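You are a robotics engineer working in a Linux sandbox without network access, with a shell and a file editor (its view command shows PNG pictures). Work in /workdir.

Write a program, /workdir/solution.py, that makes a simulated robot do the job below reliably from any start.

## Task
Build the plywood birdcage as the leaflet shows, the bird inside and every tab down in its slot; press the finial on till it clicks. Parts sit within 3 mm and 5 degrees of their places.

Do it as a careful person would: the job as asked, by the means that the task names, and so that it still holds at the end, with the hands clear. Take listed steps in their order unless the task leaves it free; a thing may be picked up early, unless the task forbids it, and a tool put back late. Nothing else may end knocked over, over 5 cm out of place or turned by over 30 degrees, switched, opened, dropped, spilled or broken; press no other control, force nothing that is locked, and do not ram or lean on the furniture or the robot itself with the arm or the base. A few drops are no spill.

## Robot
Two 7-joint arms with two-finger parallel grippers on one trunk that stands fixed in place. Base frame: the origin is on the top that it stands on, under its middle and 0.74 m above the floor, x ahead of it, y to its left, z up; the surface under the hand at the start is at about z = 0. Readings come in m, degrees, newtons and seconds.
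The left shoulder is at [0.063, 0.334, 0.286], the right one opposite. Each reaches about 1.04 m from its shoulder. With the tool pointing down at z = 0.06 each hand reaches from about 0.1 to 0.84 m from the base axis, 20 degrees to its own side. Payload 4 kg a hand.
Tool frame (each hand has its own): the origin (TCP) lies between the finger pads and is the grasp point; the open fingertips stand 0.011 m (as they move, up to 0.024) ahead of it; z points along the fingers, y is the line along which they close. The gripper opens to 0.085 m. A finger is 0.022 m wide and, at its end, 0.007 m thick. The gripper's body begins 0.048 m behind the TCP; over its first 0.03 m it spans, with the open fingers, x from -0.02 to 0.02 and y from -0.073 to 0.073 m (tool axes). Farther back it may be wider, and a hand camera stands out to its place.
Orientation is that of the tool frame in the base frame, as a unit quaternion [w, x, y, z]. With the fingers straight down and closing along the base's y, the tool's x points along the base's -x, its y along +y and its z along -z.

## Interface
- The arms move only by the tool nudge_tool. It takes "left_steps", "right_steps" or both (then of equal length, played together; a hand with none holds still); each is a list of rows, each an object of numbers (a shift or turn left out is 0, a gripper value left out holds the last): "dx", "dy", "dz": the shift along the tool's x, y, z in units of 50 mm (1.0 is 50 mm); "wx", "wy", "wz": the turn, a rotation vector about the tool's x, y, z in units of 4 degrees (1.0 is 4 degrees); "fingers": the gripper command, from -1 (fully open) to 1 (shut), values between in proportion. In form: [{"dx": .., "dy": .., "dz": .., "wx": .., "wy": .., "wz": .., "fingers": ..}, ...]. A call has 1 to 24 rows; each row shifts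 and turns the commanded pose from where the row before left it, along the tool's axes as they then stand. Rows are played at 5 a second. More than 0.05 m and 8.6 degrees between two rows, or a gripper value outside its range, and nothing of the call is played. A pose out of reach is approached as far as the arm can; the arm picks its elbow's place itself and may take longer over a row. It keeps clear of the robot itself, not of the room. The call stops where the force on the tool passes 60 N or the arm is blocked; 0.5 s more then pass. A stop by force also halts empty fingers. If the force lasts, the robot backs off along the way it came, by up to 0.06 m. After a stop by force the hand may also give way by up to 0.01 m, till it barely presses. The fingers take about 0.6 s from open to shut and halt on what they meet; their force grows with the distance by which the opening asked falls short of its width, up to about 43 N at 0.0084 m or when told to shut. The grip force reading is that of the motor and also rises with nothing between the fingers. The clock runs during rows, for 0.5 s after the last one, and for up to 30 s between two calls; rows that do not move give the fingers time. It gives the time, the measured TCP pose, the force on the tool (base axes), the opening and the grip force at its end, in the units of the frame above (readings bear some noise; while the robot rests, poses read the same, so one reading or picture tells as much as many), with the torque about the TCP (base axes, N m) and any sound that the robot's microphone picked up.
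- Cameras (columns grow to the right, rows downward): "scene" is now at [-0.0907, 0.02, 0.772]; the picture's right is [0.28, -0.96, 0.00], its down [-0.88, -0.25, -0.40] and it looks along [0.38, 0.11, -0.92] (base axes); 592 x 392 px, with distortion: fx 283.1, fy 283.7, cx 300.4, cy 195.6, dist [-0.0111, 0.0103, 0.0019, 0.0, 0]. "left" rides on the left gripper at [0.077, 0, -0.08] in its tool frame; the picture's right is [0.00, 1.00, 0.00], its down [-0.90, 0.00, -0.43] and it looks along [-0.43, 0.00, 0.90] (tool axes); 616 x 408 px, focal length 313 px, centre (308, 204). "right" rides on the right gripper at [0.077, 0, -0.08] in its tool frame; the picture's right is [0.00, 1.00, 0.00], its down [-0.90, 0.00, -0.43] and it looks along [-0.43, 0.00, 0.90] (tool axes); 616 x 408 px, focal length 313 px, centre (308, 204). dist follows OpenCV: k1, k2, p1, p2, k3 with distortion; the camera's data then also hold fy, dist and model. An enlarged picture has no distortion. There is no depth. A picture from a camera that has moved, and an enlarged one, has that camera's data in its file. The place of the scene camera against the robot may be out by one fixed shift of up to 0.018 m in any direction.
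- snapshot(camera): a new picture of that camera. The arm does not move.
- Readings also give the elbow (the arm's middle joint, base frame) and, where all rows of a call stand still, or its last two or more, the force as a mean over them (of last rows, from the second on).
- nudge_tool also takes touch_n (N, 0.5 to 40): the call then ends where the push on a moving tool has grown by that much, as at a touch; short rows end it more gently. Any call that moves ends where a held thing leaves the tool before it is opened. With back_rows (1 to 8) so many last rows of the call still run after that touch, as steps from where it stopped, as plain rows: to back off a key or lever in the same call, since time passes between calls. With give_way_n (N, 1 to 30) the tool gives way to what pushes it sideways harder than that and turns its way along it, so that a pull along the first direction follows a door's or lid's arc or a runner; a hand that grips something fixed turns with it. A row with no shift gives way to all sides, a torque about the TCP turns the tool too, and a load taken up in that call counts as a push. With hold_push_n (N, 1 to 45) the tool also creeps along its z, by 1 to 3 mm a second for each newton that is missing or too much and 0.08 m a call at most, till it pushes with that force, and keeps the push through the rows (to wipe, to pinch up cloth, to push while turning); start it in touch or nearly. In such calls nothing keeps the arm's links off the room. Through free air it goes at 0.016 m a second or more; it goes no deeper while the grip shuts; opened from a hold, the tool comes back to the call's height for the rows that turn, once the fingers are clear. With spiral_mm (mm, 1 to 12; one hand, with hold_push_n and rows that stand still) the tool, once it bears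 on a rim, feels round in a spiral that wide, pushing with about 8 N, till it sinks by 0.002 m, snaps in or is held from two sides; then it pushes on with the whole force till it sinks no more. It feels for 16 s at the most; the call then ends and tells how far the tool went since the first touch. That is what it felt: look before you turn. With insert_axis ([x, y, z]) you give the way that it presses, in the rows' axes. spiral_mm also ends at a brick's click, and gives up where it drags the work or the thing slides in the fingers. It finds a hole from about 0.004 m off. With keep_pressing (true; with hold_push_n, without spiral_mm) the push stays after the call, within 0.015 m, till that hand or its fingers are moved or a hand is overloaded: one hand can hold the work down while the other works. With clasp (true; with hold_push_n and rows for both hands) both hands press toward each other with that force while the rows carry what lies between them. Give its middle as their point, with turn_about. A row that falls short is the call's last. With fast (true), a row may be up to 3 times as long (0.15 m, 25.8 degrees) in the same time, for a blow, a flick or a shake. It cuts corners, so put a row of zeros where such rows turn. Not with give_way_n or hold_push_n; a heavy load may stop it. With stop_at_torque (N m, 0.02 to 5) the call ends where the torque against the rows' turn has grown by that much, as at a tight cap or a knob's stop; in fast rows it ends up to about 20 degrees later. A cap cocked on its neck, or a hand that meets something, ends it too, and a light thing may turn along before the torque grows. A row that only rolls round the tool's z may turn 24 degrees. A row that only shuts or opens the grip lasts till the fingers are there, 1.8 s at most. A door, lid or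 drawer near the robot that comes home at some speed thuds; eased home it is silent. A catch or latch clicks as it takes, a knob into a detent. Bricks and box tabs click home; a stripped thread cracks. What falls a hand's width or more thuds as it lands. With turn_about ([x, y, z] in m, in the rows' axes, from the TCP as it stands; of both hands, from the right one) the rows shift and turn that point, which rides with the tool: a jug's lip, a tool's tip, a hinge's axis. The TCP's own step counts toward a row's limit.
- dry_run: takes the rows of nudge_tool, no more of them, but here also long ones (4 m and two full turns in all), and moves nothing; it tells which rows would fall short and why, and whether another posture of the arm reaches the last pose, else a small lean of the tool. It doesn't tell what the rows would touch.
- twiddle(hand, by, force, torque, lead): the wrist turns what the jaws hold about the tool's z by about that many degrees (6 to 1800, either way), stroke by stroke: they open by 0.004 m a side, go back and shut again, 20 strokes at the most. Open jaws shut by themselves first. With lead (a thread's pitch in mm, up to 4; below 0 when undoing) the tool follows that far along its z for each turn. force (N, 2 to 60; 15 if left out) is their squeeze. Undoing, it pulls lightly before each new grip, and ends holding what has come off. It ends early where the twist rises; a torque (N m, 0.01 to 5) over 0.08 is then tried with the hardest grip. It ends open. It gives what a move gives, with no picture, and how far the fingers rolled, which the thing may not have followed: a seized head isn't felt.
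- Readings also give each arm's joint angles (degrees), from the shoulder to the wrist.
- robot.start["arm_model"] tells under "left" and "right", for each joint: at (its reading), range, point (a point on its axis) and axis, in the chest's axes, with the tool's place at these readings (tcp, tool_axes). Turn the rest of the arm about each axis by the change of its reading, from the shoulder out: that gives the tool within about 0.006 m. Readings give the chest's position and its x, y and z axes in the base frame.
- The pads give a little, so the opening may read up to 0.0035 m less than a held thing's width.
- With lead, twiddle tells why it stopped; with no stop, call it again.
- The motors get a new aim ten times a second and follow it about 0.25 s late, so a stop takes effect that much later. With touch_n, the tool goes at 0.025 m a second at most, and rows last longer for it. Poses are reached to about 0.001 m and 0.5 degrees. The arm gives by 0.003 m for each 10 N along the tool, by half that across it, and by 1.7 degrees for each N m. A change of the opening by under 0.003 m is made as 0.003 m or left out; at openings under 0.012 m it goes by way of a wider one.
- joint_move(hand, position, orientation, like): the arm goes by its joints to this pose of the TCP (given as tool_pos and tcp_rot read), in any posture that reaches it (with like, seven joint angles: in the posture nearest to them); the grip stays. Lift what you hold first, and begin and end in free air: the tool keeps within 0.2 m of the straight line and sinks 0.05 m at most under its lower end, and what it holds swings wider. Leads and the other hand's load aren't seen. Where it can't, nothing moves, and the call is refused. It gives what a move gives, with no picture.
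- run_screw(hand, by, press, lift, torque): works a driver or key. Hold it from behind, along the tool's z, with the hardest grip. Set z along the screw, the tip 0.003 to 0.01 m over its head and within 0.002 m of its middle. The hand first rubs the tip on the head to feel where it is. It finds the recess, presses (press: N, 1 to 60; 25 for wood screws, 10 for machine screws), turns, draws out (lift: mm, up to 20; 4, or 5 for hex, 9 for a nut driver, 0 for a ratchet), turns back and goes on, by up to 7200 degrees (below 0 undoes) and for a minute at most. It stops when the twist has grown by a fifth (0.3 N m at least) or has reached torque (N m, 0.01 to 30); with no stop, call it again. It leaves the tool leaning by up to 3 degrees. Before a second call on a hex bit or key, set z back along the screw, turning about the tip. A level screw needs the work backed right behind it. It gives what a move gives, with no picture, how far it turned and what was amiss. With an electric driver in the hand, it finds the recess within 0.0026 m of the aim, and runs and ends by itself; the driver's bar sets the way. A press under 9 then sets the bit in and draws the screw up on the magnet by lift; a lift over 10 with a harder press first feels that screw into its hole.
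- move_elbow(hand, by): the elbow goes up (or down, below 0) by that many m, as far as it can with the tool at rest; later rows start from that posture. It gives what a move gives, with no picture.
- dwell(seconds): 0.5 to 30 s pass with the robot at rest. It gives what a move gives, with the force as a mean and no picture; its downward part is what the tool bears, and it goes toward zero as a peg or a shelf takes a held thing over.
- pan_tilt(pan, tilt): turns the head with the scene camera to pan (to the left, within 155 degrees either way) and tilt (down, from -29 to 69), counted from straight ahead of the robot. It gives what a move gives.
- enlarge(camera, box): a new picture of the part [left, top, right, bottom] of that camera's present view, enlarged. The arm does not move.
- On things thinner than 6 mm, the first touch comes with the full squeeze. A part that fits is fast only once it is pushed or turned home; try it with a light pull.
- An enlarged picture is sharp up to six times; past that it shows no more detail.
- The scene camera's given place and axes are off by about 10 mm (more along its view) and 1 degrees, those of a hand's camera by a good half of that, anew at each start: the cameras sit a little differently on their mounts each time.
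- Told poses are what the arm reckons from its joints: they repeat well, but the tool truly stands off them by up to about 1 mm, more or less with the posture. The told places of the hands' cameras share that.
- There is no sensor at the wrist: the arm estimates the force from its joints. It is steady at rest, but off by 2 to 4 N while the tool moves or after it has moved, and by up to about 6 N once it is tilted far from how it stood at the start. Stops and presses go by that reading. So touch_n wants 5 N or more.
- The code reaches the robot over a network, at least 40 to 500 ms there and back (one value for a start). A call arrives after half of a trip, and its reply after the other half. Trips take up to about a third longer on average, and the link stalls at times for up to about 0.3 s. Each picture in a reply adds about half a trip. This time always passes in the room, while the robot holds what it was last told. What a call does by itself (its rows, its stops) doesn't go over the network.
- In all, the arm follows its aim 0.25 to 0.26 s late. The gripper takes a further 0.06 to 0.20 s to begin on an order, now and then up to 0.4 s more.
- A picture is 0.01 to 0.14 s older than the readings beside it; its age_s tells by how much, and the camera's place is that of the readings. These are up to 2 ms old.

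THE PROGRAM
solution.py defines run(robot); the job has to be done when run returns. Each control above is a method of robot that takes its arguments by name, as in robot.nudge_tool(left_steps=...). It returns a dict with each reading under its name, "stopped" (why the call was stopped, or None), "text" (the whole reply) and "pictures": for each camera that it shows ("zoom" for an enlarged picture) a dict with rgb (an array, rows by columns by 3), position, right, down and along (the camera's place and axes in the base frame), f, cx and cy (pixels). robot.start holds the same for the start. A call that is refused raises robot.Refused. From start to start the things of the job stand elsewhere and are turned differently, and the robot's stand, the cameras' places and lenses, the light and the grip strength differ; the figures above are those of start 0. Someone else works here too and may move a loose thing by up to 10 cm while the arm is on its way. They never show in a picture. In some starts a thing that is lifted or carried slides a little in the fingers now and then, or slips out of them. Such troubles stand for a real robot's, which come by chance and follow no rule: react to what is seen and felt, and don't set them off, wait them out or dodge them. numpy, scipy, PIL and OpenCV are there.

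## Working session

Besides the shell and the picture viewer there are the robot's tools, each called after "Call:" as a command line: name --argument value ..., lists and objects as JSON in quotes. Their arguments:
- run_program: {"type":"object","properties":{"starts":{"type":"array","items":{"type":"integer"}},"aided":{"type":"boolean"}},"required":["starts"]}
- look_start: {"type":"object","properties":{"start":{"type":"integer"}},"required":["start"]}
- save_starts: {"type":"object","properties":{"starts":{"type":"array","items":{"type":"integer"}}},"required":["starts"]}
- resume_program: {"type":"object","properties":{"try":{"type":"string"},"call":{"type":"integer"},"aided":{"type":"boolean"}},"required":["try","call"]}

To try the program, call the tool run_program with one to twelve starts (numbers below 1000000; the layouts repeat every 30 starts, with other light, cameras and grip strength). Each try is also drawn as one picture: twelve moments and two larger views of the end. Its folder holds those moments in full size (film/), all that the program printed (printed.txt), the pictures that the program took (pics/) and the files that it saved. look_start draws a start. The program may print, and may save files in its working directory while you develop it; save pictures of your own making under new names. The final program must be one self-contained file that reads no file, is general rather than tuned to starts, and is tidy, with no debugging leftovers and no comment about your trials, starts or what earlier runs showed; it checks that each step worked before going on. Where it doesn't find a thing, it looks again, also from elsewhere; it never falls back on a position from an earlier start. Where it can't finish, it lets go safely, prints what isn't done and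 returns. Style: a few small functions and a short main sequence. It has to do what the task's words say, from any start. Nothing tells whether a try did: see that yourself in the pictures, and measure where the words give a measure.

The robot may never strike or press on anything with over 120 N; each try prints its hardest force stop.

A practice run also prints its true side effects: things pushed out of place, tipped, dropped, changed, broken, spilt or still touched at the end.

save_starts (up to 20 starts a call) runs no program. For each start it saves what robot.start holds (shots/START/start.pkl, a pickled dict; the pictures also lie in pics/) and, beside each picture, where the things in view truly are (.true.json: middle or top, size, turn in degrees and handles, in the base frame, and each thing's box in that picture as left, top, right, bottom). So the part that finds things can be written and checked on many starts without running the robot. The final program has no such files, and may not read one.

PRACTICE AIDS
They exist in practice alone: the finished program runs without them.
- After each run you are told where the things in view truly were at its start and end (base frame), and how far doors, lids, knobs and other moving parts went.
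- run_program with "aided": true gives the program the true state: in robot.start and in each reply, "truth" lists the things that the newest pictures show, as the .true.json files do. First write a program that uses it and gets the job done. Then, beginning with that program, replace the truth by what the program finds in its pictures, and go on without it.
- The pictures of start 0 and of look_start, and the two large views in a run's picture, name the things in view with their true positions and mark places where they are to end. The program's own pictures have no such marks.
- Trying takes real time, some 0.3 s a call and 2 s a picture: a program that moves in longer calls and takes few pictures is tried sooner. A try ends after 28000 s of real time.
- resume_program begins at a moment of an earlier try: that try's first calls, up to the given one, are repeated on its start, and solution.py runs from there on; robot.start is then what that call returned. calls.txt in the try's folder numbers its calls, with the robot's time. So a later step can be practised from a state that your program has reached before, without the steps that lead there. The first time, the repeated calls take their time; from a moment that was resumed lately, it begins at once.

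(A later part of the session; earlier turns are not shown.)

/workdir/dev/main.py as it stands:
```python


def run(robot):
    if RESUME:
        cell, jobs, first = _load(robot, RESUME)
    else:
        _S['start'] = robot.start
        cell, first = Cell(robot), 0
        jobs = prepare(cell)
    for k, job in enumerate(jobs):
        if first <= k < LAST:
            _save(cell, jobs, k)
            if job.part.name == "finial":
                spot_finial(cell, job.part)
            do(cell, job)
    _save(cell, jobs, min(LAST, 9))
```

```bash
cd /workdir; cut -c1-210 runs/015_start2/log.txt | head -120
```

```text
  2    13  ! nudge_tool right joints allow a turn about the tool's z of: [210.0, -130.0] [[-0.4, 0.2, -0.9]] []
  3    16  ! nudge_tool right joints allow a turn about the tool's z of: [170.0, -170.0] [[0.0, 0.7, 0.4]] []
  5    18  best board 2 0.70 [294.40 -94.62 0.00 0.00 0.00 -87.09]
  5    18  best stand 4 0.68 [331.27 270.33 0.00 0.00 0.00 -97.14]
  5    18  best plinth 5 0.93 [247.83 75.73 0.00 0.00 0.00 -79.46]
  6    22  calibrate left plinth
  7    26    ! nudge_tool left joints allow a turn about the tool's z of: [360.0, -40.0] [[0.8, 0.0, -1.6]] []
  8    26    scan plinth 0.89 [-5.00 5.00 0.00 0.00 0.00 -0.00]
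  8    26    fit  plinth 0.93 [1.52 0.17 1.21 -0.00 -0.00 -1.05] -> [252.28 80.10 1.21 -0.00 -0.00 -80.51]
  9    28    ! nudge_tool left joints allow a turn about the tool's z of: [360.0, -40.0] [[2.1, -2.1, -1.8]] []
 10    28    scan plinth 0.89 [0.00 0.00 -0.00 -0.00 0.00 -0.00]
 10    28    fit  plinth 0.93 [-0.25 0.35 1.97 -0.32 0.21 -0.12] -> [252.59 80.41 3.18 -0.33 0.21 -80.63]
 10    28    fit  plinth 0.93 [0.00 -0.00 -0.00 -0.00 -0.00 -0.00] -> [252.59 80.41 3.18 -0.33 0.20 -80.64]
 11    32    ! nudge_tool left joints allow a turn about the tool's z of: [300.0, -130.0] [[0.6, -0.5, -1.3]] []
 12    32    scan plinth 0.90 [-2.78 -5.56 3.00 0.00 0.00 -0.00]
 12    32    fit  plinth 0.97 [-0.46 0.01 0.30 0.10 0.60 -0.04] -> [246.58 82.69 3.30 0.10 0.60 -80.68]
 12    32    fit  plinth 0.97 [-0.00 -0.00 -0.00 -0.00 0.01 -0.00] -> [246.58 82.70 3.30 0.10 0.61 -80.68]
 13    36    ! nudge_tool left joints allow a turn about the tool's z of: [210.0, -210.0] [[1.2, -0.3, -2.3]] []
 14    36    scan plinth 0.90 [-5.56 2.78 3.00 0.00 0.00 -0.00]
 14    36    fit  plinth 0.99 [0.00 -0.38 0.03 0.53 -0.13 0.06] -> [248.05 88.56 3.03 0.53 -0.13 -80.63]
 14    36    fit  plinth 0.98 [-0.00 0.00 -0.00 0.01 -0.00 -0.00] -> [248.05 88.56 3.03 0.53 -0.13 -80.63]
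 15    40    ! nudge_tool left joints allow a turn about the tool's z of: [130.0, -300.0] [[1.5, -1.6, -2.0]] []
 16    40    scan plinth 0.87 [2.78 2.78 9.00 0.00 0.00 0.00]
 16    40    fit  plinth 0.91 [0.41 2.66 -5.70 -0.24 -0.52 -0.02] -> [253.94 86.30 3.30 -0.24 -0.52 -80.65]
 16    40    fit  plinth 0.91 [0.00 0.00 -0.00 0.00 -0.01 -0.00] -> [253.94 86.30 3.29 -0.24 -0.53 -80.65]
 16    40    = [-7.30 -4.46 1.42 0.01 1.02 -0.92][250.25 84.50 0.00 0.00 0.00 -79.38]TRUE plinth-est [-1.25 0.50 -0.00] yaw -171.0 tilt 0 calls 10
 17    47  calibrate right plinth
 18    52    ! nudge_tool right joints allow a turn about the tool's z of: [40.0, -360.0] [[-1.9, -0.4, -0.2]] []
 19    52    scan plinth 0.87 [-10.00 -10.00 0.00 0.00 0.00 -0.00]
 19    52    fit  plinth 0.98 [-3.39 0.60 -1.37 0.00 -0.01 -0.79] -> [238.54 95.92 -1.37 0.00 -0.01 -80.17]
 20    53    ! nudge_tool right joints allow a turn about the tool's z of: [80.0, -360.0] [[-1.4, 1.3, 0.0]] []
 21    53    scan plinth 0.91 [0.00 0.00 -3.00 0.00 0.00 0.00]
 21    53    fit  plinth 0.97 [-0.07 0.22 0.98 -0.62 0.36 0.08] -> [238.75 96.03 -3.39 -0.61 0.35 -80.09]
 21    53    fit  plinth 0.98 [-0.00 -0.00 -0.00 -0.01 0.00 -0.00] -> [238.75 96.03 -3.40 -0.62 0.35 -80.09]
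 22    58    ! nudge_tool right joints allow a turn about the tool's z of: [170.0, -280.0] [[-2.8, 0.7, 0.6]] []
 23    58    scan plinth 0.91 [19.44 -5.56 -3.00 0.00 0.00 -0.00]
 23    58    fit  plinth 0.96 [-0.80 0.34 0.02 -0.34 -0.64 -0.01] -> [236.82 76.76 -2.98 -0.34 -0.64 -80.10]
 23    58    fit  plinth 0.96 [0.00 -0.00 -0.00 -0.00 -0.01 0.00] -> [236.81 76.76 -2.99 -0.34 -0.65 -80.10]
 24    62    ! nudge_tool right joints allow a turn about the tool's z of: [250.0, -190.0] [[-0.4, 1.0, 0.2]] []
 25    62    scan plinth 0.86 [5.56 19.44 -3.00 0.00 0.00 -0.00]
 25    62    fit  plinth 0.93 [0.12 -0.07 -0.37 0.70 -0.20 0.05] -> [256.87 74.50 -3.37 0.70 -0.20 -80.05]
 25    62    fit  plinth 0.93 [0.00 0.00 -0.00 0.01 -0.00 0.00] -> [256.88 74.50 -3.37 0.70 -0.20 -80.05]
 26    66    ! nudge_tool right joints allow a turn about the tool's z of: [350.0, -110.0] [[-1.5, -0.5, 0.5]] []
 27    66    scan plinth 0.83 [-19.44 2.78 0.00 0.00 0.00 0.00]
 27    66    fit  plinth 0.89 [0.32 2.24 -3.39 0.15 0.60 0.02] -> [258.51 94.20 -3.39 0.15 0.60 -80.02]
 27    66    fit  plinth 0.89 [-0.00 0.00 -0.00 0.00 0.01 0.00] -> [258.51 94.20 -3.40 0.15 0.60 -80.02]
 27    66    = [-3.26 -8.57 -8.61 0.37 -0.25 -0.84][247.74 85.42 0.00 0.00 0.00 -79.41]TRUE plinth-est [1.26 -0.42 -0.00] yaw -171.0 tilt 0 calls 10
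 27    66  SAVED job 0 at call 27
 27    66  plan bird
 27    66    = right grip [0.00 0.00 58.00 180.00 0.00 180.00] seat [0.00 0.00 18.00 0.00 0.00 0.00] calls 0
 27    66  pick right bird
 28    70    ! nudge_tool right joints allow a turn about the tool's z of: [350.0, -110.0] [[-1.4, -0.6, 0.6]] []
 29    74    ! nudge_tool right joints allow a turn about the tool's z of: [210.0, -200.0] [[-1.1, 0.5, -0.2]] []
 30    74    scan board 0.70 [0.00 -5.00 0.00 0.00 0.00 -0.00]
 30    74    fit  board 0.71 [4.82 0.55 0.36 -0.02 -0.01 0.48] -> [290.11 -89.97 0.36 -0.02 -0.01 -86.61]
 31    76    ! nudge_tool right joints allow a turn about the tool's z of: [220.0, -200.0] [[-0.6, 0.7, 0.7]] []
 32    77    ! nudge_tool right joints allow a turn about the tool's z of: [290.0, -210.0] [[-0.6, 0.7, 0.7]] []
 33    77    scan board 0.73 [-1.20 1.20 0.00 0.00 0.00 0.00]
 33    77    fit  board 0.76 [0.04 -0.55 0.86 -0.09 -0.02 -0.08] -> [290.69 -88.78 0.86 -0.09 -0.03 -86.70]
 33    77    fit  bird 0.86 [0.06 0.17 0.03 0.06 -0.02 0.05] -> [296.93 -63.43 14.87 -0.03 -0.04 -86.65]
 34    78    ! nudge_tool right joints allow a turn about the tool's z of: [290.0, -200.0] [[-1.9, 0.7, 1.1]] []
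 35    79    ! nudge_tool right joints allow a turn about the tool's z of: [290.0, -200.0] [[0.3, 0.6, 0.5]] []
 36    81    ! nudge_tool right joints allow a turn about the tool's z of: [290.0, -200.0] [[-0.8, 0.5, 0.4]] []
 37    82    ! nudge_tool right joints allow a turn about the tool's z of: [290.0, -200.0] [[-0.7, 0.3, 0.8]] []
 38    84    ! nudge_tool right joints allow a turn about the tool's z of: [290.0, -200.0] [[-1.3, -0.1, 0.7]] []
 38    84    = gap 0.0061 inhand [-0.48 0.00 0.04 0.00 0.04 0.00] J [9.0, 40.0, -58.0, 119.0, 48.0, 48.0, -3.0] TRUE bird-est [-0.30 -0.95 -3.46] yaw -87.0 tilt 1 calls 11
 38    84  insert right bird
 39    86    ! nudge_tool right joints allow a turn about the tool's z of: [210.0, -200.0] [[-0.4, -0.1, 0.8]] []
 40    86    scan plinth 0.85 [-0.00 0.00 0.00 0.00 0.00 -0.00]
 40    86    fit  plinth 0.90 [0.04 -0.93 -0.16 -0.00 0.00 -0.01] -> [246.83 85.21 -0.16 -0.00 0.00 -79.42]
 41    89    ! nudge_tool right joints allow a turn about the tool's z of: [250.0, -200.0] [[-0.9, 0.5, 1.0]] []
 42    89    scan plinth 0.78 [0.00 1.20 0.00 0.00 0.00 -0.00]
 42    89    fit  plinth 0.90 [-0.42 -0.30 -0.01 -0.00 -0.00 0.00] -> [247.63 85.78 -0.01 -0.00 -0.00 -79.42]
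 42    89    check_grip right bird 10
 42    89      scan bird 0.28 [3.03 0.00 -3.95 -0.00 -2.00 -0.00]
 42    89      fit  bird 0.43 [-0.43 0.75 -0.18 0.10 0.33 -0.22] -> [248.18 82.35 36.85 0.22 -1.79 -79.52]
 42    89      = TRUE bird-est [1.27 -0.25 0.70] yaw -79.0 tilt 1 calls 0
 43    90    ! nudge_tool right joints allow a turn about the tool's z of: [260.0, -200.0] [[-2.9, 0.1, 0.3]] []
 44    91    ! nudge_tool right joints allow a turn about the tool's z of: [260.0, -200.0] [[-0.1, 1.0, 0.9]] []
 44    91    settle right bird 12 (0, 0)
 45    92      ! nudge_tool right joints allow a turn about the tool's z of: [260.0, -200.0] [[-2.5, 0.7, 1.0]] []
 45    92      = [-0.04 -0.05 -0.02 0.08 -0.16 -0.25] calls 1
 46    92    fit  plinth 0.87 [0.22 0.15 -0.18 -0.00 -0.01 0.00] -> [247.82 85.59 -0.18 -0.00 -0.01 -79.42]
 46    92    check_grip right bird 7
 46    92      scan bird 0.42 [-1.91 -0.00 1.52 -0.00 0.87 -0.00]
 46    92      fit  bird 0.39 [-0.46 0.22 0.05 0.11 0.45 0.02] -> [245.83 88.08 31.41 0.18 1.06 -79.55]
 46    92      = TRUE bird-est [1.37 -1.73 -0.92] yaw -79.0 tilt 2 calls 0
 46    92    settle right bird 12 (0, 0)
 47    93      ! nudge_tool right joints allow a turn about the tool's z of: [250.0, -200.0] [[-2.4, -0.6, 1.8]] []
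 48    94      ! nudge_tool right joints allow a turn about the tool's z of: [250.0, -200.0] [[-2.6, 0.2, 0.6]] []
 49    95      ! nudge_tool right joints allow a turn about the tool's z of: [250.0, -200.0] [[-1.2, 1.2, 1.0]] []
 50    95      ! nudge_tool right joints allow a turn about the tool's z of: [250.0, -200.0] [[-1.6, 0.7, -0.7]] []
 50    95      = [0.38 0.15 0.30 -0.24 0.07 -0.23] calls 4
 51    97    ! nudge_tool right joints allow a turn about the tool's z of: [260.0, -200.0] | stopped in row 7 (right hand): the force on the tool changed by as much as was asked; the commanded pose now l [[-0.4
 51    97    = [-0.15 0.11 1.00 -0.07 0.05 -0.23] J [32.0, 50.0, -55.0, 101.0, 49.0, 56.0, -7.0] TRUE bird-est [-0.74 -1.89 -0.32] yaw -79.0 tilt 1 calls 13
 51    97  let_go right bird
 52    98    ! nudge_tool right joints allow a turn about the tool's z of: [260.0, -200.0] [[-0.8, 0.6, 0.5]] []
 53   100    ! nudge_tool right joints allow a turn about the tool's z of: [250.0, -200.0] [[-1.7, 1.1, 0.4]] []
 54   101    ! nudge_tool right joints allow a turn about the tool's z of: [240.0, -210.0] [[-0.9, -1.0, 0.6]] []
 55   101    scan plinth 0.65 [-1.60 -1.60 0.00 0.00 0.00 -0.00]
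 55   101    fit  plinth 0.77 [0.10 0.43 -0.59 -0.01 -0.01 0.09] -> [246.40 86.85 -0.59 -0.01 -0.01 -79.32]
 55   101    scan bird 0.74 [0.00 -0.00 0.50 -0.00 -0.00 0.00]
 55   101    fit  bird 0.92 [0.05 -0.24 0.64 0.03 -0.83 1.04] -> [246.17 86.75 18.56 0.02 -0.84 -78.28]
 55   101    = [0.05 -0.24 1.14 0.03 -0.83 1.04]TRUE bird-est [1.14 -2.25 -0.04] yaw -79.0 tilt 0 calls 4
 55   101  SAVED job 1 at call 55
 55   101  plan door
 55   101    = right grip [0.00 0.00 87.00 180.00 -12.00 180.00] seat [0.00 -42.00 18.00 0.00 0.00 0.00] calls 0
 55   101  pick right door
 56   103    ! nudge_tool right joints allow a turn about the tool's z of: [240.0, -210.0] [[-1.0, -1.0, 0.3]] []
 57   106    ! nudge_tool right joints allow a turn about the tool's z of: [190.0, -200.0] [[-2.5, 1.2, 0.2]] []
 58   106    scan stand 0.77 [-5.00 5.00 0.00 0.00 0.00 -0.00]
 58   106    fit  stand 0.86 [0.54 -0.62 1.16 -0.01 -0.02 0.07] -> [336.08 283.90 1.16 -0.01 -0.02 -97.07]
 59   108    ! nudge_tool right joints allow a turn about the tool's z of: [190.0, -190.0] [[-0.5, 0.9, 1.9]] []
 60   109    ! nudge_tool right joints allow a turn about the tool's z of: [210.0, -200.0] [[-3.0, 1.0, 1.0]] []
 61   109    scan stand 0.83 [0.00 1.20 0.00 0.00 0.00 0.00]
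 61   109    fit  stand 0.88 [0.06 -0.08 0.59 -0.01 -0.09 -0.02] -> [337.18 283.71 0.59 -0.01 -0.09 -97.09]
 61   109    fit  door 0.85 [0.24 -0.00 -0.04 0.13 -0.31 -0.10] -> [247.84 294.61 18.57 0.12 -0.40 -97.19]
 62   110    ! nudge_tool right joints allow a turn about the tool's z of: [210.0, -200.0] [[0.5, 2.1, 1.2]] []
 63   111    ! nudge_tool right joints allow a turn about the tool's z of: [210.0, -200.0] [[-0.4, 1.6, 0.3]] []
 64   113    ! nudge_tool right joints allow a turn about the tool's z of: [220.0, -200.0] [[-0.6, 0.3, 1.2]] []
```

```bash
cd /workdir && wc -l dev/*.py && cat dev/mk.sh && cat dev/s1.py
```

```text
   44 dev/cal1.py
   46 dev/ex1.py
   20 dev/ex2.py
   93 dev/hook.py
   27 dev/kin.py
   16 dev/main.py
   27 dev/meas.py
   23 dev/meas2.py
   19 dev/mont.py
   54 dev/mot.py
   26 dev/mot2.py
   11 dev/ov.py
  402 dev/s1.py
  185 dev/s2.py
  410 dev/s3.py
   13 dev/sl.py
   20 dev/t1.py
   45 dev/t2.py
    8 dev/t3.py
   19 dev/t4.py
   22 dev/t5.py
   33 dev/vis.py
 1563 total
#!/bin/bash
# usage: mk.sh [resume pickle] [last]
cd /workdir; cat dev/s1.py dev/s2.py dev/s3.py dev/hook.py dev/main.py > solution.py
if [ -n "$1" ] && [ "$1" != "-" ]; then echo "RESUME = '/workdir/$1'" >> solution.py; else echo "RESUME = None" >> solution.py; fi
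echo "LAST = ${2:-9}" >> solution.py; python3 -m py_compile solution.py
"""Builds the plywood birdcage: bird, door, three sides, roof frame, two arches and the finial.

Every part has a small 3-D model.  The cameras find a part by matching the model's edges to a
picture; a hand looks again just before each grip and each insertion, and after letting go.
Poses are 4x4 matrices in the base frame; lengths are in metres unless marked as millimetres.
"""
from dataclasses import dataclass
from functools import lru_cache
from itertools import product

import cv2
import numpy as np
from scipy.ndimage import gaussian_filter1d
from scipy.optimize import least_squares
from scipy.spatial import cKDTree
from scipy.spatial.transform import Rotation

MM, DEG = 1e-3, np.pi / 180
inv, norm = np.linalg.inv, np.linalg.norm


class Trouble(Exception):
    """A step did not work."""


# ---------------------------------------------------------------- poses

def motion(v):
    """The pose for a shift v[:3] and a rotation vector v[3:]; v may be a stack of such."""
    v = np.asarray(v, float)
    T = np.zeros(v.shape[:-1] + (4, 4))
    T[..., :3, :3] = Rotation.from_rotvec(v[..., 3:]).as_matrix()
    T[..., :3, 3], T[..., 3, 3] = v[..., :3], 1
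    return T


def amount(T):
    """The shift and rotation vector of a pose."""
    return np.r_[T[:3, 3], Rotation.from_matrix(T[:3, :3]).as_rotvec()]


def shift(x=0.0, y=0.0, z=0.0):
    return motion([x, y, z, 0, 0, 0])


def turn(x=0.0, y=0.0, z=0.0):
    """A rotation, in degrees."""
    return motion([0, 0, 0, x * DEG, y * DEG, z * DEG])


def spread(x=0.0, y=0.0, z=0.0, rx=0.0, ry=0.0, rz=0.0):
    """Six amounts of motion, given in millimetres and degrees."""
    return np.array([x * MM, y * MM, z * MM, rx * DEG, ry * DEG, rz * DEG])


def apply(T, points):
    return points @ T[:3, :3].T + T[:3, 3]


def unit(v):
    return v / (norm(v, axis=-1, keepdims=True) + 1e-12)


def heading(v):
    return np.arctan2(v[1], v[0]) / DEG


def level(T):
    """The pose on the table under T, with the same heading."""
    return shift(*T[:2, 3]) @ turn(z=heading(T[:, 0]))


DOWN = turn(y=180)      # fingers straight down, closing along y
UPRIGHT = turn(x=90)    # stands a drawing in the xy plane up in the xz plane


# ---------------------------------------------------------------- models of the parts (millimetres)

TABLE, DARK, PALE, PLY = (205, 203, 198), (130, 90, 70), (175, 130, 82), (185, 150, 95)
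BURNT, HOLE, TEAL, YELLOW, BLACK = (100, 68, 44), (35, 27, 22), (38, 120, 115), (205, 155, 25), (45, 45, 45)


def box(w, h, x=0.0, y=0.0):
    return np.array([(-w, -h), (w, -h), (w, h), (-w, h)]) / 2 + (x, y)


def arc(a, b, start, end, n, x=0.0, y=0.0):
    t = np.linspace(start, end, n) * DEG
    return np.c_[x + a * np.cos(t), y + b * np.sin(t)]


def disc(r, x=0.0, y=0.0):
    return arc(r, r, 0, 330, 12, x, y)


def mirrored(*pieces):
    """A whole outline from its right half, which is drawn from the bottom up."""
    half = np.vstack(pieces)
    return np.vstack([half, half[::-1] * (-1, 1)])


def fourfold(*loops):
    return [loop @ turn(z=a)[:2, :2].T for a in (0, 90, 180, 270) for loop in loops]


def plate(outline, holes, low, high, colour, rim, inside=None, frame=np.eye(4)):
    """The faces of a cut sheet, each as (loops, colour). Outlines run anticlockwise."""
    def lift(loop, z):
        return apply(frame, np.c_[loop, np.full(len(loop), z)] * MM)
    loops = [np.asarray(outline, float)] + [hole[::-1] for hole in holes]
    faces = [([lift(loop, high) for loop in loops], colour), ([lift(loop[::-1], low) for loop in loops], colour)]
    for k, loop in enumerate(loops):
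        a, b = lift(loop, low), lift(loop, high)
        faces += [([np.array([a[i - 1], a[i], b[i], b[i - 1]])], inside if k and inside else rim)
                  for i in range(len(loop))]
    return faces


def lathe(profile, colour):
    """The faces of a turned part, from (radius, height) pairs that run from the bottom up."""
    rings = [np.c_[arc(r, r, 0, 345, 24), np.full(24, z)] * MM for r, z in profile]
    faces = [([rings[0][::-1]], colour), ([rings[-1]], colour)]
    return faces + [([np.array([a[i - 1], a[i], b[i], b[i - 1]])], colour)
                    for a, b in zip(rings, rings[1:]) for i in range(24)]


class Shape:
    """Faces to draw, and points along their edges to look for in a picture."""

    def __init__(self, faces, spacing=2 * MM):
        self.loops = [loops for loops, _ in faces]
        self.colour = np.array([colour for _, colour in faces], float)
        self.corner = np.array([loops[0][0] for loops in self.loops])
        self.normal = unit(np.array([np.cross(loops[0], np.roll(loops[0], -1, 0)).sum(0) * 1e6
                                     for loops in self.loops]))
        edges = {}
        for face, loops in enumerate(self.loops):
            for loop in loops:
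                for a, b in zip(loop, np.roll(loop, -1, 0)):
                    edges.setdefault(frozenset(map(tuple, np.round([a, b], 6))), [a, b]).append(face)
        rows = []
        for a, b, *sides in edges.values():
            n = int(norm(b - a) / spacing) + 1
            rows += [[*(a + (b - a) * (i + 0.5) / n), *unit(b - a), sides[0], sides[-1]] for i in range(n)]
        rows = np.array(rows)
        self.point, self.along, self.sides = rows[:, :3], rows[:, 3:6], rows[:, 6:].astype(int)
        self.low, self.high = self.point.min(0), self.point.max(0)
        self.tree = cKDTree(self.point)


def wall_shape(colour, lower_windows):
    outline = mirrored([(20.5, -13), (22, -11.5), (22, 0), (39, 0), (39, 90), (27, 90), (27, 95.8),
                        (25.8, 97), (14.2, 97), (13, 95.8), (13, 90)])
    holes = [np.vstack([[(x - 5, 62), (x + 5, 62)], arc(5, 5, 0, 180, 5, x, 79)]) for x in range(-28, 29, 14)]
    holes += [box(10, 48, x, 32) for x in lower_windows]
    return Shape(plate(outline, holes, -2, 2, colour, BURNT, frame=UPRIGHT))


def arch_shape(colour, under, crown):
    foot = [(35.5, 0), (35.5, -3.8), (36.7, -5), (46.3, -5), (47.5, -3.8), (47.5, 0)]
    outline = mirrored(under, arc(33, 28, 80, 0, 11), foot, arc(50, 48, 0, 82, 14), crown)
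    holes = [disc(2.25, side * x, z) for side in (-1, 1) for x, z in ((19.4, 33.8), (31.7, 24.7), (39.4, 11.9))]
    return Shape(plate(outline, holes, -2, 2, colour, BURNT, frame=UPRIGHT))


@lru_cache
def gripper_shape(gap):
    """A generous outline of the two fingers; it hides whatever lies behind them."""
    g, tip = gap / 2 / MM, fingertip(gap) / MM
    pad = [(g, tip - 38), (g + 7.5, tip - 38), (g + 7.5, tip), (g, tip)]
    link = [(g + 1, -50), (72, -50), (g + 32, tip - 52), (g + 15, tip - 30), (g + 13, tip - 5), (g + 1, tip - 5)]
    frames = [turn(z=a) @ UPRIGHT for a in (90, -90)]
    return Shape([face for frame in frames for outline, half in ((pad, 11.5), (link, 10))
                  for face in plate(outline, [], -half, half, BLACK, BLACK, frame=frame)], spacing=1)


def fingertip(gap):
    """How far the fingertips stand ahead of the TCP at this opening."""
    return -0.0329 + np.sqrt(0.0571 ** 2 - (gap / 2 - 0.0051) ** 2)


BIRD_OUTLINE = [(-1, 34.5), (5, 35), (10, 37.3), (13, 40.5), (14, 44), (14, 47.7), (17, 51.4), (22.7, 53.3), (17, 55.3),
                (14.5, 58.7), (10.5, 60), (6.5, 58.8), (4, 56), (3.2, 53.3), (-3, 53.3), (-9.5, 51.5), (-25, 56),
                (-22, 48), (-14.5, 41.5), (-11, 37.8), (-6, 35.2)]
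FINIAL_PROFILE = [(3, 0), (8.9, 2), (8.9, 11.7), (3.5, 16), (6.5, 20.2), (6.4, 23), (2.3, 28)]
SHAPES = {
    "plinth": Shape(plate(box(116, 116), fourfold(box(45, 4.6, 0, 42)) + [disc(3.5)], 0, 18, DARK, BURNT, HOLE)
                    + plate(box(110, 110), [], 1, 4, HOLE, HOLE)),
    "stand": Shape(plate(box(100, 230), [], 0, 18, PALE, PALE), 3 * MM),
    "board": Shape(plate(box(130, 285), [], 0, 14, PALE, PALE), 3 * MM),
    "door": wall_shape(TEAL, (-28, 28)),
    "side": wall_shape(PLY, range(-28, 29, 14)),
    "roof frame": Shape(plate(box(108, 108), [box(52, 52)] + fourfold(box(15.2, 5, -20, 42), box(15.2, 5, 20, 42),
                                                                      box(4.6, 13, 0, 41.5)), 0, 6, DARK, BURNT, HOLE)),
    "slotted arch": arch_shape(TEAL, [(1, 28)], [(3.5, 47.9), (2.3, 46), (2.3, 38)]),
    "spiked arch": arch_shape(PLY, [(2.3, 38), (2.3, 30), (3.6, 27.8)], [(2, 48), (2, 56), (1, 57)]),
    "bird": Shape(plate(BIRD_OUTLINE, [], -3, 3, YELLOW, BURNT, frame=UPRIGHT)
                  + lathe([(3, -9), (3, -0.1), (6, 0), (6, 20), (2.9, 26), (2.9, 34)], PLY)),
    "finial": Shape(lathe(FINIAL_PROFILE, YELLOW), 1 * MM),
}


class Thing:
    """A part as the program believes it to be: a shape, and its place on whatever carries it."""

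    def __init__(self, name, base=None, local=np.eye(4), shape=None):
        self.name, self.base, self.local, self.shape = name, base, local, shape or SHAPES[name]

    @property
    def pose(self):
        return self.base.pose @ self.local if self.base else self.local

    @pose.setter
    def pose(self, T):
        self.local = inv(self.base.pose) @ T if self.base else T

    def put(self, base, pose):
        self.base = base
        self.pose = pose

    @property
    def root(self):
        return self.base.root if self.base else self

    def extent(self, margin):
        """The corners of a box around it."""
        return apply(self.pose, np.array(list(product(*zip(self.shape.low - margin, self.shape.high + margin)))))

    def rides_on(self, other):
        return self is other or (self.base is not None and self.base.rides_on(other))


# ---------------------------------------------------------------- seeing

class Picture:
    """One picture without distortion, and the pose of the camera that took it."""

    def __init__(self, data):
        self.rgb = data["rgb"].astype(np.float32)
        self.grey = np.median(self.rgb, (0, 1))
        self.f, self.centre = data["f"], np.array([data["cx"], data["cy"]])
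        self.pose = self.told = camera_pose(data)

    def pixels(self, seen):
        """Pixels of points that are given in the camera's frame."""
        return self.centre + self.f * seen[..., :2] / np.maximum(seen[..., 2:], 1e-3)

    def on_plane(self, pixels, z):
        """Where the rays through these pixels meet the level z."""
        rays = np.c_[(pixels - self.centre) / self.f, np.ones(len(pixels))] @ self.pose[:3, :3].T
        return self.pose[:3, 3] + rays * ((z - self.pose[2, 3]) / rays[:, 2:])


def camera_pose(data):
    T = shift(*data["position"])
    T[:3, :3] = Rotation.from_matrix(np.c_[data["right"], data["down"], data["along"]]).as_matrix()
    return T


def sample(image, pixels, how=cv2.INTER_LINEAR):
    """Values of an image at an (m, n, 2) array of pixels."""
    return cv2.remap(image, pixels.astype(np.float32), None, how, borderMode=cv2.BORDER_REPLICATE)


def render(pic, things):
    """Flat colour, inverse depth and face number of each pixel, as the picture should show them."""
    h, w = pic.rgb.shape[:2]
    near, number = np.zeros((h, w), np.float32), np.zeros((h, w), np.float32)
    colours, firsts = [TABLE], []
    u, v = (np.arange(w) - pic.centre[0]) / pic.f, (np.arange(h) - pic.centre[1]) / pic.f
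    for thing in things:
        shape, T = thing.shape, inv(pic.pose) @ thing.pose
        normal = shape.normal @ T[:3, :3].T
        offset = (normal * apply(T, shape.corner)).sum(1)
        firsts.append(len(colours))
        colours += list(shape.colour * (0.62 + 0.38 * np.clip(shape.normal @ thing.pose[2, :3], -0.3, 1))[:, None])
        for face in np.flatnonzero(offset < -1e-5):
            loops = [pic.pixels(apply(T, loop)).clip(-3e4, 3e4) for loop in shape.loops[face]]
            x0, y0 = np.maximum(loops[0].min(0), 0).astype(int)
            x1, y1 = np.minimum(loops[0].max(0) + 2, (w, h)).astype(int)
            if x1 > x0 and y1 > y0:
                mask = np.zeros((y1 - y0, x1 - x0), np.uint8)
                cv2.fillPoly(mask, [np.round((loop - (x0, y0)) * 16).astype(np.int32) for loop in loops], 1, shift=4)
                a, b, c = normal[face] / offset[face]
                depths = apply(T, shape.loops[face][0])[:, 2]
                here = np.minimum(a * u[x0:x1] + b * v[y0:y1, None] + c, 1 / max(depths.min(), 1e-3))
                front = (mask > 0) & (here > near[y0:y1, x0:x1])
                near[y0:y1, x0:x1][front] = here[front]
                number[y0:y1, x0:x1][front] = firsts[-1] + face
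    return np.array(colours, np.float32)[number.astype(int)], near, number, firsts


def visible_edges(pic, things, wanted, gap=2.0):
    """Edge points of the wanted things that should show: base frame points, directions along the
    edge, and the step in colour between `gap` pixels on one side and on the other."""
    colour, near, number, firsts = render(pic, things)
    colour = cv2.GaussianBlur(colour, (0, 0), gap / 3)
    found = [np.zeros((0, 9))]
    for thing in wanted:
        shape, T = thing.shape, inv(pic.pose) @ thing.pose
        seen, normals = apply(T, shape.point), shape.normal[shape.sides] @ T[:3, :3].T
        facing = ((normals * seen[:, None]).sum(2) < 0).sum(1)
        crease = (normals[:, 0] * normals[:, 1]).sum(1) < 0.7
        at, across = edge_pixels(pic, seen, shape.along @ T[:3, :3].T)
        keep = ((facing == 1) | (facing == 2) & crease) & (seen[:, 2] > 0.02)
        if not keep.any():
            continue
        keep &= (at > 5).all(1) & (at < np.array(pic.rgb.shape[1::-1]) - 6).all(1)
        sides = np.array([-1, 1])[:, None, None] * across
        own = sample(number, at + 1.5 * sides, cv2.INTER_NEAREST)[..., None] == shape.sides + firsts[things.index(thing)]
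        free = sample(near, at + 1.5 * sides, cv2.INTER_NEAREST) * (seen[:, 2] - 3 * MM) < 1
        step = np.diff(sample(colour, at + gap * sides), axis=0)[0]
        keep &= (own.any(2) | free).all(0) & (norm(step, axis=1) > 25)
        found.append(np.c_[apply(thing.pose, shape.point), shape.along @ thing.pose[:3, :3].T, step][keep])
    return np.split(np.vstack(found), 3, axis=1)


def edge_pixels(pic, seen, along):
    """Pixels of edge points given in the camera's frame, and the direction across the edge there."""
    at = pic.pixels(seen)
    tangent = unit(pic.pixels(seen + 1e-4 * along) - at)
    return at, np.c_[-tangent[:, 1], tangent[:, 0]]


def leverage(pic, T, points, across):
    """Pixels that edge points move across their edge for each of the six motions of their frame T (seen from the camera)."""
    seen = apply(T, points)
    pull = np.c_[across, -(across * seen[:, :2]).sum(1) / seen[:, 2]] * pic.f / seen[:, 2:] @ T[:3, :3]
    return np.c_[pull, np.cross(points, pull)]


def scan(pic, things, thing, span, tolerance, frame=None, wanted=None):
    """Tries a grid of motions of the thing, up to `span` in `frame`, and moves it to the one that
    suits the picture best. Returns how well that suits, at most 1."""
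    frame = thing.pose if frame is None else frame
    T, gap = inv(pic.pose) @ frame, max(1.5, tolerance * pic.f / (inv(pic.pose) @ thing.pose)[2, 3])
    points, along, step = visible_edges(pic, things, wanted or [t for t in things if t.rides_on(thing)], gap)
    seen = apply(inv(pic.pose), points)
    across = edge_pixels(pic, seen, along @ pic.pose[:3, :3])[1]
    telling = np.flatnonzero(np.abs(leverage(pic, T, apply(inv(T), seen), across)) @ span > gap)
    if len(telling) < 5:
        return 0.0
    chosen = np.random.default_rng(0).permutation(telling)[:250]
    seen, step, across = seen[chosen], step[chosen], np.c_[across[chosen], 0 * chosen] * gap * seen[chosen, 2:] / pic.f
    probes = apply(inv(T), np.vstack([seen - across, seen + across]))
    pitch = np.repeat([tolerance, tolerance / np.percentile(norm(probes, axis=1), 80)], 3)
    axes = [np.linspace(-s, s, 2 * int(np.ceil(s / p)) + 1) for s, p in zip(span, pitch)]
    grid = np.stack(np.meshgrid(*axes), -1).reshape(-1, 6)
    image, size = cv2.GaussianBlur(pic.rgb, (0, 0), gap / 3), norm(step, axis=1)
    probes, scores = np.c_[probes, np.ones(len(probes))].T.astype(np.float32), []
    for part in np.array_split(grid, len(grid) // 2000 + 1):
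        moved = ((T @ motion(part))[:, :3].astype(np.float32) @ probes).transpose(0, 2, 1)
        a, b = np.split(sample(image, pic.pixels(moved)), 2, axis=1)
        match = np.einsum("hnc,nc->hn", b - a, (step / size[:, None] ** 2).astype(np.float32))
        scores.append(np.clip(match / 0.6, -0.5, 1) @ np.minimum(size, 80) / np.minimum(size, 80).sum())
    scores = np.concatenate(scores)
    best = (scores - 0.02 * norm(grid / np.maximum(span, 1e-9), axis=1)).argmax()
    thing.pose = frame @ motion(grid[best]) @ inv(frame) @ thing.pose
    return scores[best]


def find_edges(pic, at, across, step, reach):
    """Offsets, along `across`, of the picture's edges that match the expected colour steps; NaN for none."""
    s = np.arange(-reach - 3, reach + 3.1, 0.5)
    line = at[:, None] + across[:, None] * s[:, None]
    beside = np.c_[across[:, 1], -across[:, 0]][:, None]
    profile = np.einsum("nsc,nc->ns", sum(sample(pic.rgb, line + k * beside) for k in (-1.5, 0, 1.5)) / 3, unit(step))
    slope = 2 * gaussian_filter1d(profile, 2.0, axis=1, order=1, mode="nearest")
    peak = (slope[:, 1:-1] >= slope[:, :-2]) & (slope[:, 1:-1] > slope[:, 2:]) & (np.abs(s[1:-1]) <= reach)
    merit = peak * np.minimum(slope[:, 1:-1], 0.3 * norm(step, axis=1)[:, None]) * (1 - 0.4 * (s[1:-1] / reach) ** 2)
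    i, rows = merit.argmax(1) + 1, np.arange(len(at))
    a, b, c = slope[rows, i - 1], slope[rows, i], slope[rows, i + 1]
    offset = s[i] + 0.25 * (a - c) / np.minimum(a - 2 * b + c, -1e-6)
    return np.where(merit.max(1) > np.maximum(1.5, 0.035 * norm(step, axis=1)), offset, np.nan)


def fit(pic, things, thing, slack, reach=2 * MM, frame=None, wanted=None):
    """Moves the thing so that its edges lie on the picture's. `slack` is how far it may be expected
    to move in `frame`, `reach` how far off an edge may be. Returns the share of edges that were found."""
    frame = thing.pose if frame is None else frame
    wanted = wanted or [t for t in things if t.rides_on(thing)]
    held, x = inv(frame) @ thing.pose, np.zeros(6)
    widest = max(3.0, reach * pic.f / (inv(pic.pose) @ thing.pose)[2, 3])
    for k, radius in enumerate(np.geomspace(widest, 2.5, 6)):
        if k % 2 == 0:
            points, along, step = visible_edges(pic, things, wanted)
            if len(points) < 12:
                return 0.0
            back = inv(frame @ motion(x))
            points, along = apply(back, points), along @ back[:3, :3].T
        T = inv(pic.pose) @ frame @ motion(x)
        at, across = edge_pixels(pic, apply(T, points), along @ T[:3, :3].T)
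        offset = find_edges(pic, at, across, step, radius)
        good = np.isfinite(offset)
        J, offset, dx = leverage(pic, T, points, across)[good], offset[good], np.zeros(6)
        prior = 1 / np.maximum(slack, 1e-7) ** 2
        for scale in np.geomspace(radius, max(0.5, radius / 6), 5):
            weight = 1 / (1 + ((offset - J @ dx) / scale) ** 2)
            dx = np.linalg.solve(J.T * weight @ J + np.diag(prior), J.T * weight @ offset - prior * x)
        x = amount(motion(x) @ motion(dx))
        thing.pose = frame @ motion(x) @ held
    return (np.abs(offset - J @ dx) < 1.2).sum() / len(points)
```

```bash
cd /workdir && cat dev/s2.py
```

```text
# ---------------------------------------------------------------- moving

PARKED = np.array([-50, 0, 0, 100, 0, 80, 0]) * DEG     # joint angles: elbow up, hand out to the side
TRAVEL_HEIGHT = 0.24


def raised(T):
    """The pose above T at which a hand, and whatever it holds, is clear of everything on the table."""
    return shift(z=max(0, TRAVEL_HEIGHT + 0.05 * (1 + T[2, 2]) - T[2, 3])) @ T


class Arm:
    """The kinematics of one arm, in its elbow-up posture."""

    def __init__(self, start, side):
        model, chest = start["arm_model"][side], shift(*start["chest position"])
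        chest[:3, :3] = np.transpose(start["chest axes"])
        self.zero, self.limits = np.radians(model["at"]), np.radians(model["range"])
        self.point, self.axis = apply(chest, np.array(model["point"])), unit(model["axis"] @ chest[:3, :3].T)
        self.tool = chest @ shift(*model["tcp"]) @ motion([0, 0, 0, *Rotation.from_matrix(model["tool_axes"]).inv().as_rotvec()])

    def forward(self, angles):
        """Tool poses and Jacobians for a stack of joint angles."""
        T, lines = np.tile(np.eye(4), (len(angles), 1, 1)), []
        for point, axis, angle in zip(self.point, self.axis, (angles - self.zero).T):
            lines.append((T[:, :3] @ np.r_[point, 1], T[:, :3, :3] @ axis))
            T = T @ shift(*point) @ motion(np.outer(angle, np.r_[0, 0, 0, axis])) @ shift(*-point)
        T = T @ self.tool
        return T, np.stack([np.c_[np.cross(axis, T[:, :3, 3] - point), 0.3 * axis] for point, axis in lines], 2)

    def solve(self, poses):
        """Joint angles for a stack of tool poses, and how far they stay from the joints' limits (below 0: out of reach)."""
        poses, angles = np.array(poses), np.tile([0.5, 0.4, 0, 1.6, 0, 1.1, 0], (len(poses), 1))
        for _ in range(45):
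            T, J = self.forward(angles)
            J[:, :, 2] = 0
            twist = Rotation.from_matrix(poses[:, :3, :3] @ T[:, :3, :3].transpose(0, 2, 1)).as_rotvec()
            error = np.c_[poses[:, :3, 3] - T[:, :3, 3], 0.3 * twist][..., None]
            step = (J.transpose(0, 2, 1) @ np.linalg.solve(J @ J.transpose(0, 2, 1) + 1e-4 * np.eye(6), error))[..., 0]
            angles += step / np.maximum(1, np.abs(step).max(1, keepdims=True) / 0.4)
            angles[:, [3, 5]] = np.maximum(angles[:, [3, 5]], 0.1)
        angles = (angles + np.pi) % (2 * np.pi) - np.pi
        margin = np.minimum(angles - self.limits[:, 0], self.limits[:, 1] - angles)
        margin[:, 3] = np.minimum(margin[:, 3], (angles[:, 3] - 15 * DEG) / 2)
        return angles, np.where(norm(error, axis=(1, 2)) < 1 * MM, margin.min(1), -1)


class Hand:
    """One arm with its gripper and camera."""

    def __init__(self, cell, side):
        self.cell, self.side, self.arm = cell, side, Arm(cell.reply, side)
        self.tool = Thing(side + " hand", shape=gripper_shape(0.085))
        self.update()
        self.lens = Picture(cell.reply["pictures"][side])
        self.mount, self.correction = inv(self.pose) @ self.lens.told, np.eye(4)

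    def update(self):
        def reading(name):
            return self.cell.reply[f"{self.side}_{name}"]
        self.pose = shift(*reading("tool_pos"))
        self.pose[:3, :3] = Rotation.from_quat(np.roll(reading("tcp_rot"), -1)).as_matrix()
        self.gap, self.angles = reading("finger_gap"), np.radians(reading("joint angles"))
        self.tool.pose, self.tool.shape = self.pose, gripper_shape(round(self.gap, 3))

    def play(self, rows, **options):
        """Plays rows of nudge_tool. Returns why they were stopped, or None."""
        for i in range(0, len(rows), 24):
            stopped = self.cell.call("nudge_tool", **{self.side + "_steps": rows[i:i + 24]}, **options)["stopped"]
            if stopped:
                return stopped

    def move(self, *poses, step=0.045, **options):
        """Goes through the poses along straight lines. Returns why it was stopped, or None."""
        rows = []
        for here, there in zip((self.pose, *poses), poses):
            v = amount(inv(here) @ there)
            n = int(max(norm(v[:3]) / step, norm(v[3:]) / (8 * DEG))) + 1
            rows += [np.r_[v[:3] @ motion(v * i / n)[:3, :3] / 0.05, v[3:] / (4 * DEG)] / n for i in range(n)]
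        return self.play([dict(zip(("dx", "dy", "dz", "wx", "wy", "wz"), row.tolist())) for row in rows], **options)

    def off(self, pose):
        """How far the hand is from a pose; a turn counts as the way that it moves a point 0.1 m away."""
        return norm(amount(inv(self.pose) @ pose) * np.repeat([1, 0.1], 3))

    def go(self, *poses, within=2 * MM, **options):
        """Moves through free air and corrects the last pose till it is that near."""
        for _ in range(4):
            stopped = self.move(*poses, **options)
            if stopped:
                raise Trouble(f"the {self.side} hand was stopped ({stopped})")
            if self.off(poses[-1]) < within:
                return
            poses = poses[-1:]
        if self.off(poses[-1]) > within + 2 * MM:
            raise Trouble(f"the {self.side} hand fell short")

    def travel(self, goal, lift=True):
        """Rises and crosses the table to a pose, turning the wrist the way that its joints allow."""
        if self.off(goal) < 4 * MM:
            return
        start, shoulder = raised(self.pose) if lift else self.pose, self.arm.point[1, :2]
        first, last = self.arm.solve([start, goal])[0]
        first += 2 * np.pi * np.round((self.angles - first) / (2 * np.pi))
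        s = np.linspace(0, 1, 2 + int(max(np.abs(last - first).max() / (14 * DEG), self.off(goal) / 0.085)))[1:-1, None]
        path = self.arm.forward(first + s * (last - first))[0] if len(s) else []
        nearest = min(0.3, norm(start[:2, 3] - shoulder), norm(goal[:2, 3] - shoulder))
        for T, place in zip(path, start[:3, 3] + s * (goal - start)[:3, 3]):
            T[:3, 3] = *(shoulder + unit(place[:2] - shoulder) * max(nearest, norm(place[:2] - shoulder))), place[2]
        self.go(start, *path, goal, within=4 * MM)

    def swing(self, angles):
        """Goes by the joints to this posture."""
        T = self.arm.forward(angles[None])[0][0]
        self.cell.call("joint_move", hand=self.side, position=T[:3, 3].tolist(), like=np.degrees(angles).tolist(),
                       orientation=np.roll(Rotation.from_matrix(T[:3, :3]).as_quat(), 1).tolist())

    def park(self):
        goal = self.arm.forward(PARKED[None])[0][0]
        if self.off(goal) > 0.02 and abs(self.angles[2]) < 30 * DEG:
            self.travel(goal)
        if np.abs(self.angles - PARKED).max() > 15 * DEG:
            self.swing(PARKED)

    def fingers(self, gap):
        self.play([{"fingers": float(np.clip(1 - 2 * gap / 0.085, -1, 1))}])

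    def look(self, points=None):
        """A picture from the hand's camera, enlarged so that it just holds these points."""
        pic = self.cell.picture(self.side, self.lens, self.pose @ self.mount @ self.correction, points)
        pic.pose = pic.told @ self.correction
        self.pose = self.tool.pose = pic.told @ inv(self.mount)
        return pic


class Cell:
    """The robot, and the things that it believes to be on the table."""

    def __init__(self, robot):
        self.robot, self.reply = robot, robot.start
        self.hands = [Hand(self, side) for side in ("left", "right")]
        self.things = [hand.tool for hand in self.hands]
        self.lens, self.correction = Picture(self.reply["pictures"]["scene"]), np.eye(4)
        self.working, self.clutter = None, np.zeros((1, 3))

    def call(self, control, **arguments):
        try:
            self.reply = getattr(self.robot, control)(**arguments)
        except self.robot.Refused as refusal:
            raise Trouble(f"{control} was refused ({refusal})")
        if control != "enlarge":
            for hand in self.hands:
                hand.update()
        return self.reply

    def use(self, hand):
        """Makes room for this hand."""
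        self.working = hand
        for other in self.hands:
            if other is not hand:
                other.park()

    def add(self, name, base=None, local=np.eye(4)):
        self.things.append(Thing(name, base, local))
        return self.things[-1]

    def picture(self, camera, lens, pose, points):
        size = np.array(lens.rgb.shape[1::-1])
        at = np.array([(0, 0), size]) if points is None else lens.pixels(apply(inv(pose), points)).clip(0, size)
        half = size * np.clip((np.ptp(at, axis=0) / size).max(), 1 / 6, 1) / 2
        middle = np.clip((at.min(0) + at.max(0)) / 2, half, size - half)
        corners = np.r_[middle - half, middle + half].round().astype(int).tolist()
        pic = Picture(self.call("enlarge", camera=camera, box=corners)["pictures"]["zoom"])
        pic.grey = lens.grey
        return pic

    def overview(self, points):
        """A picture from the scene camera, with both arms out of the way."""
        for hand in self.hands:
            hand.park()
        pic = self.picture("scene", self.lens, self.correction @ self.lens.told, points)
        pic.pose = self.correction @ pic.told
        return pic
```

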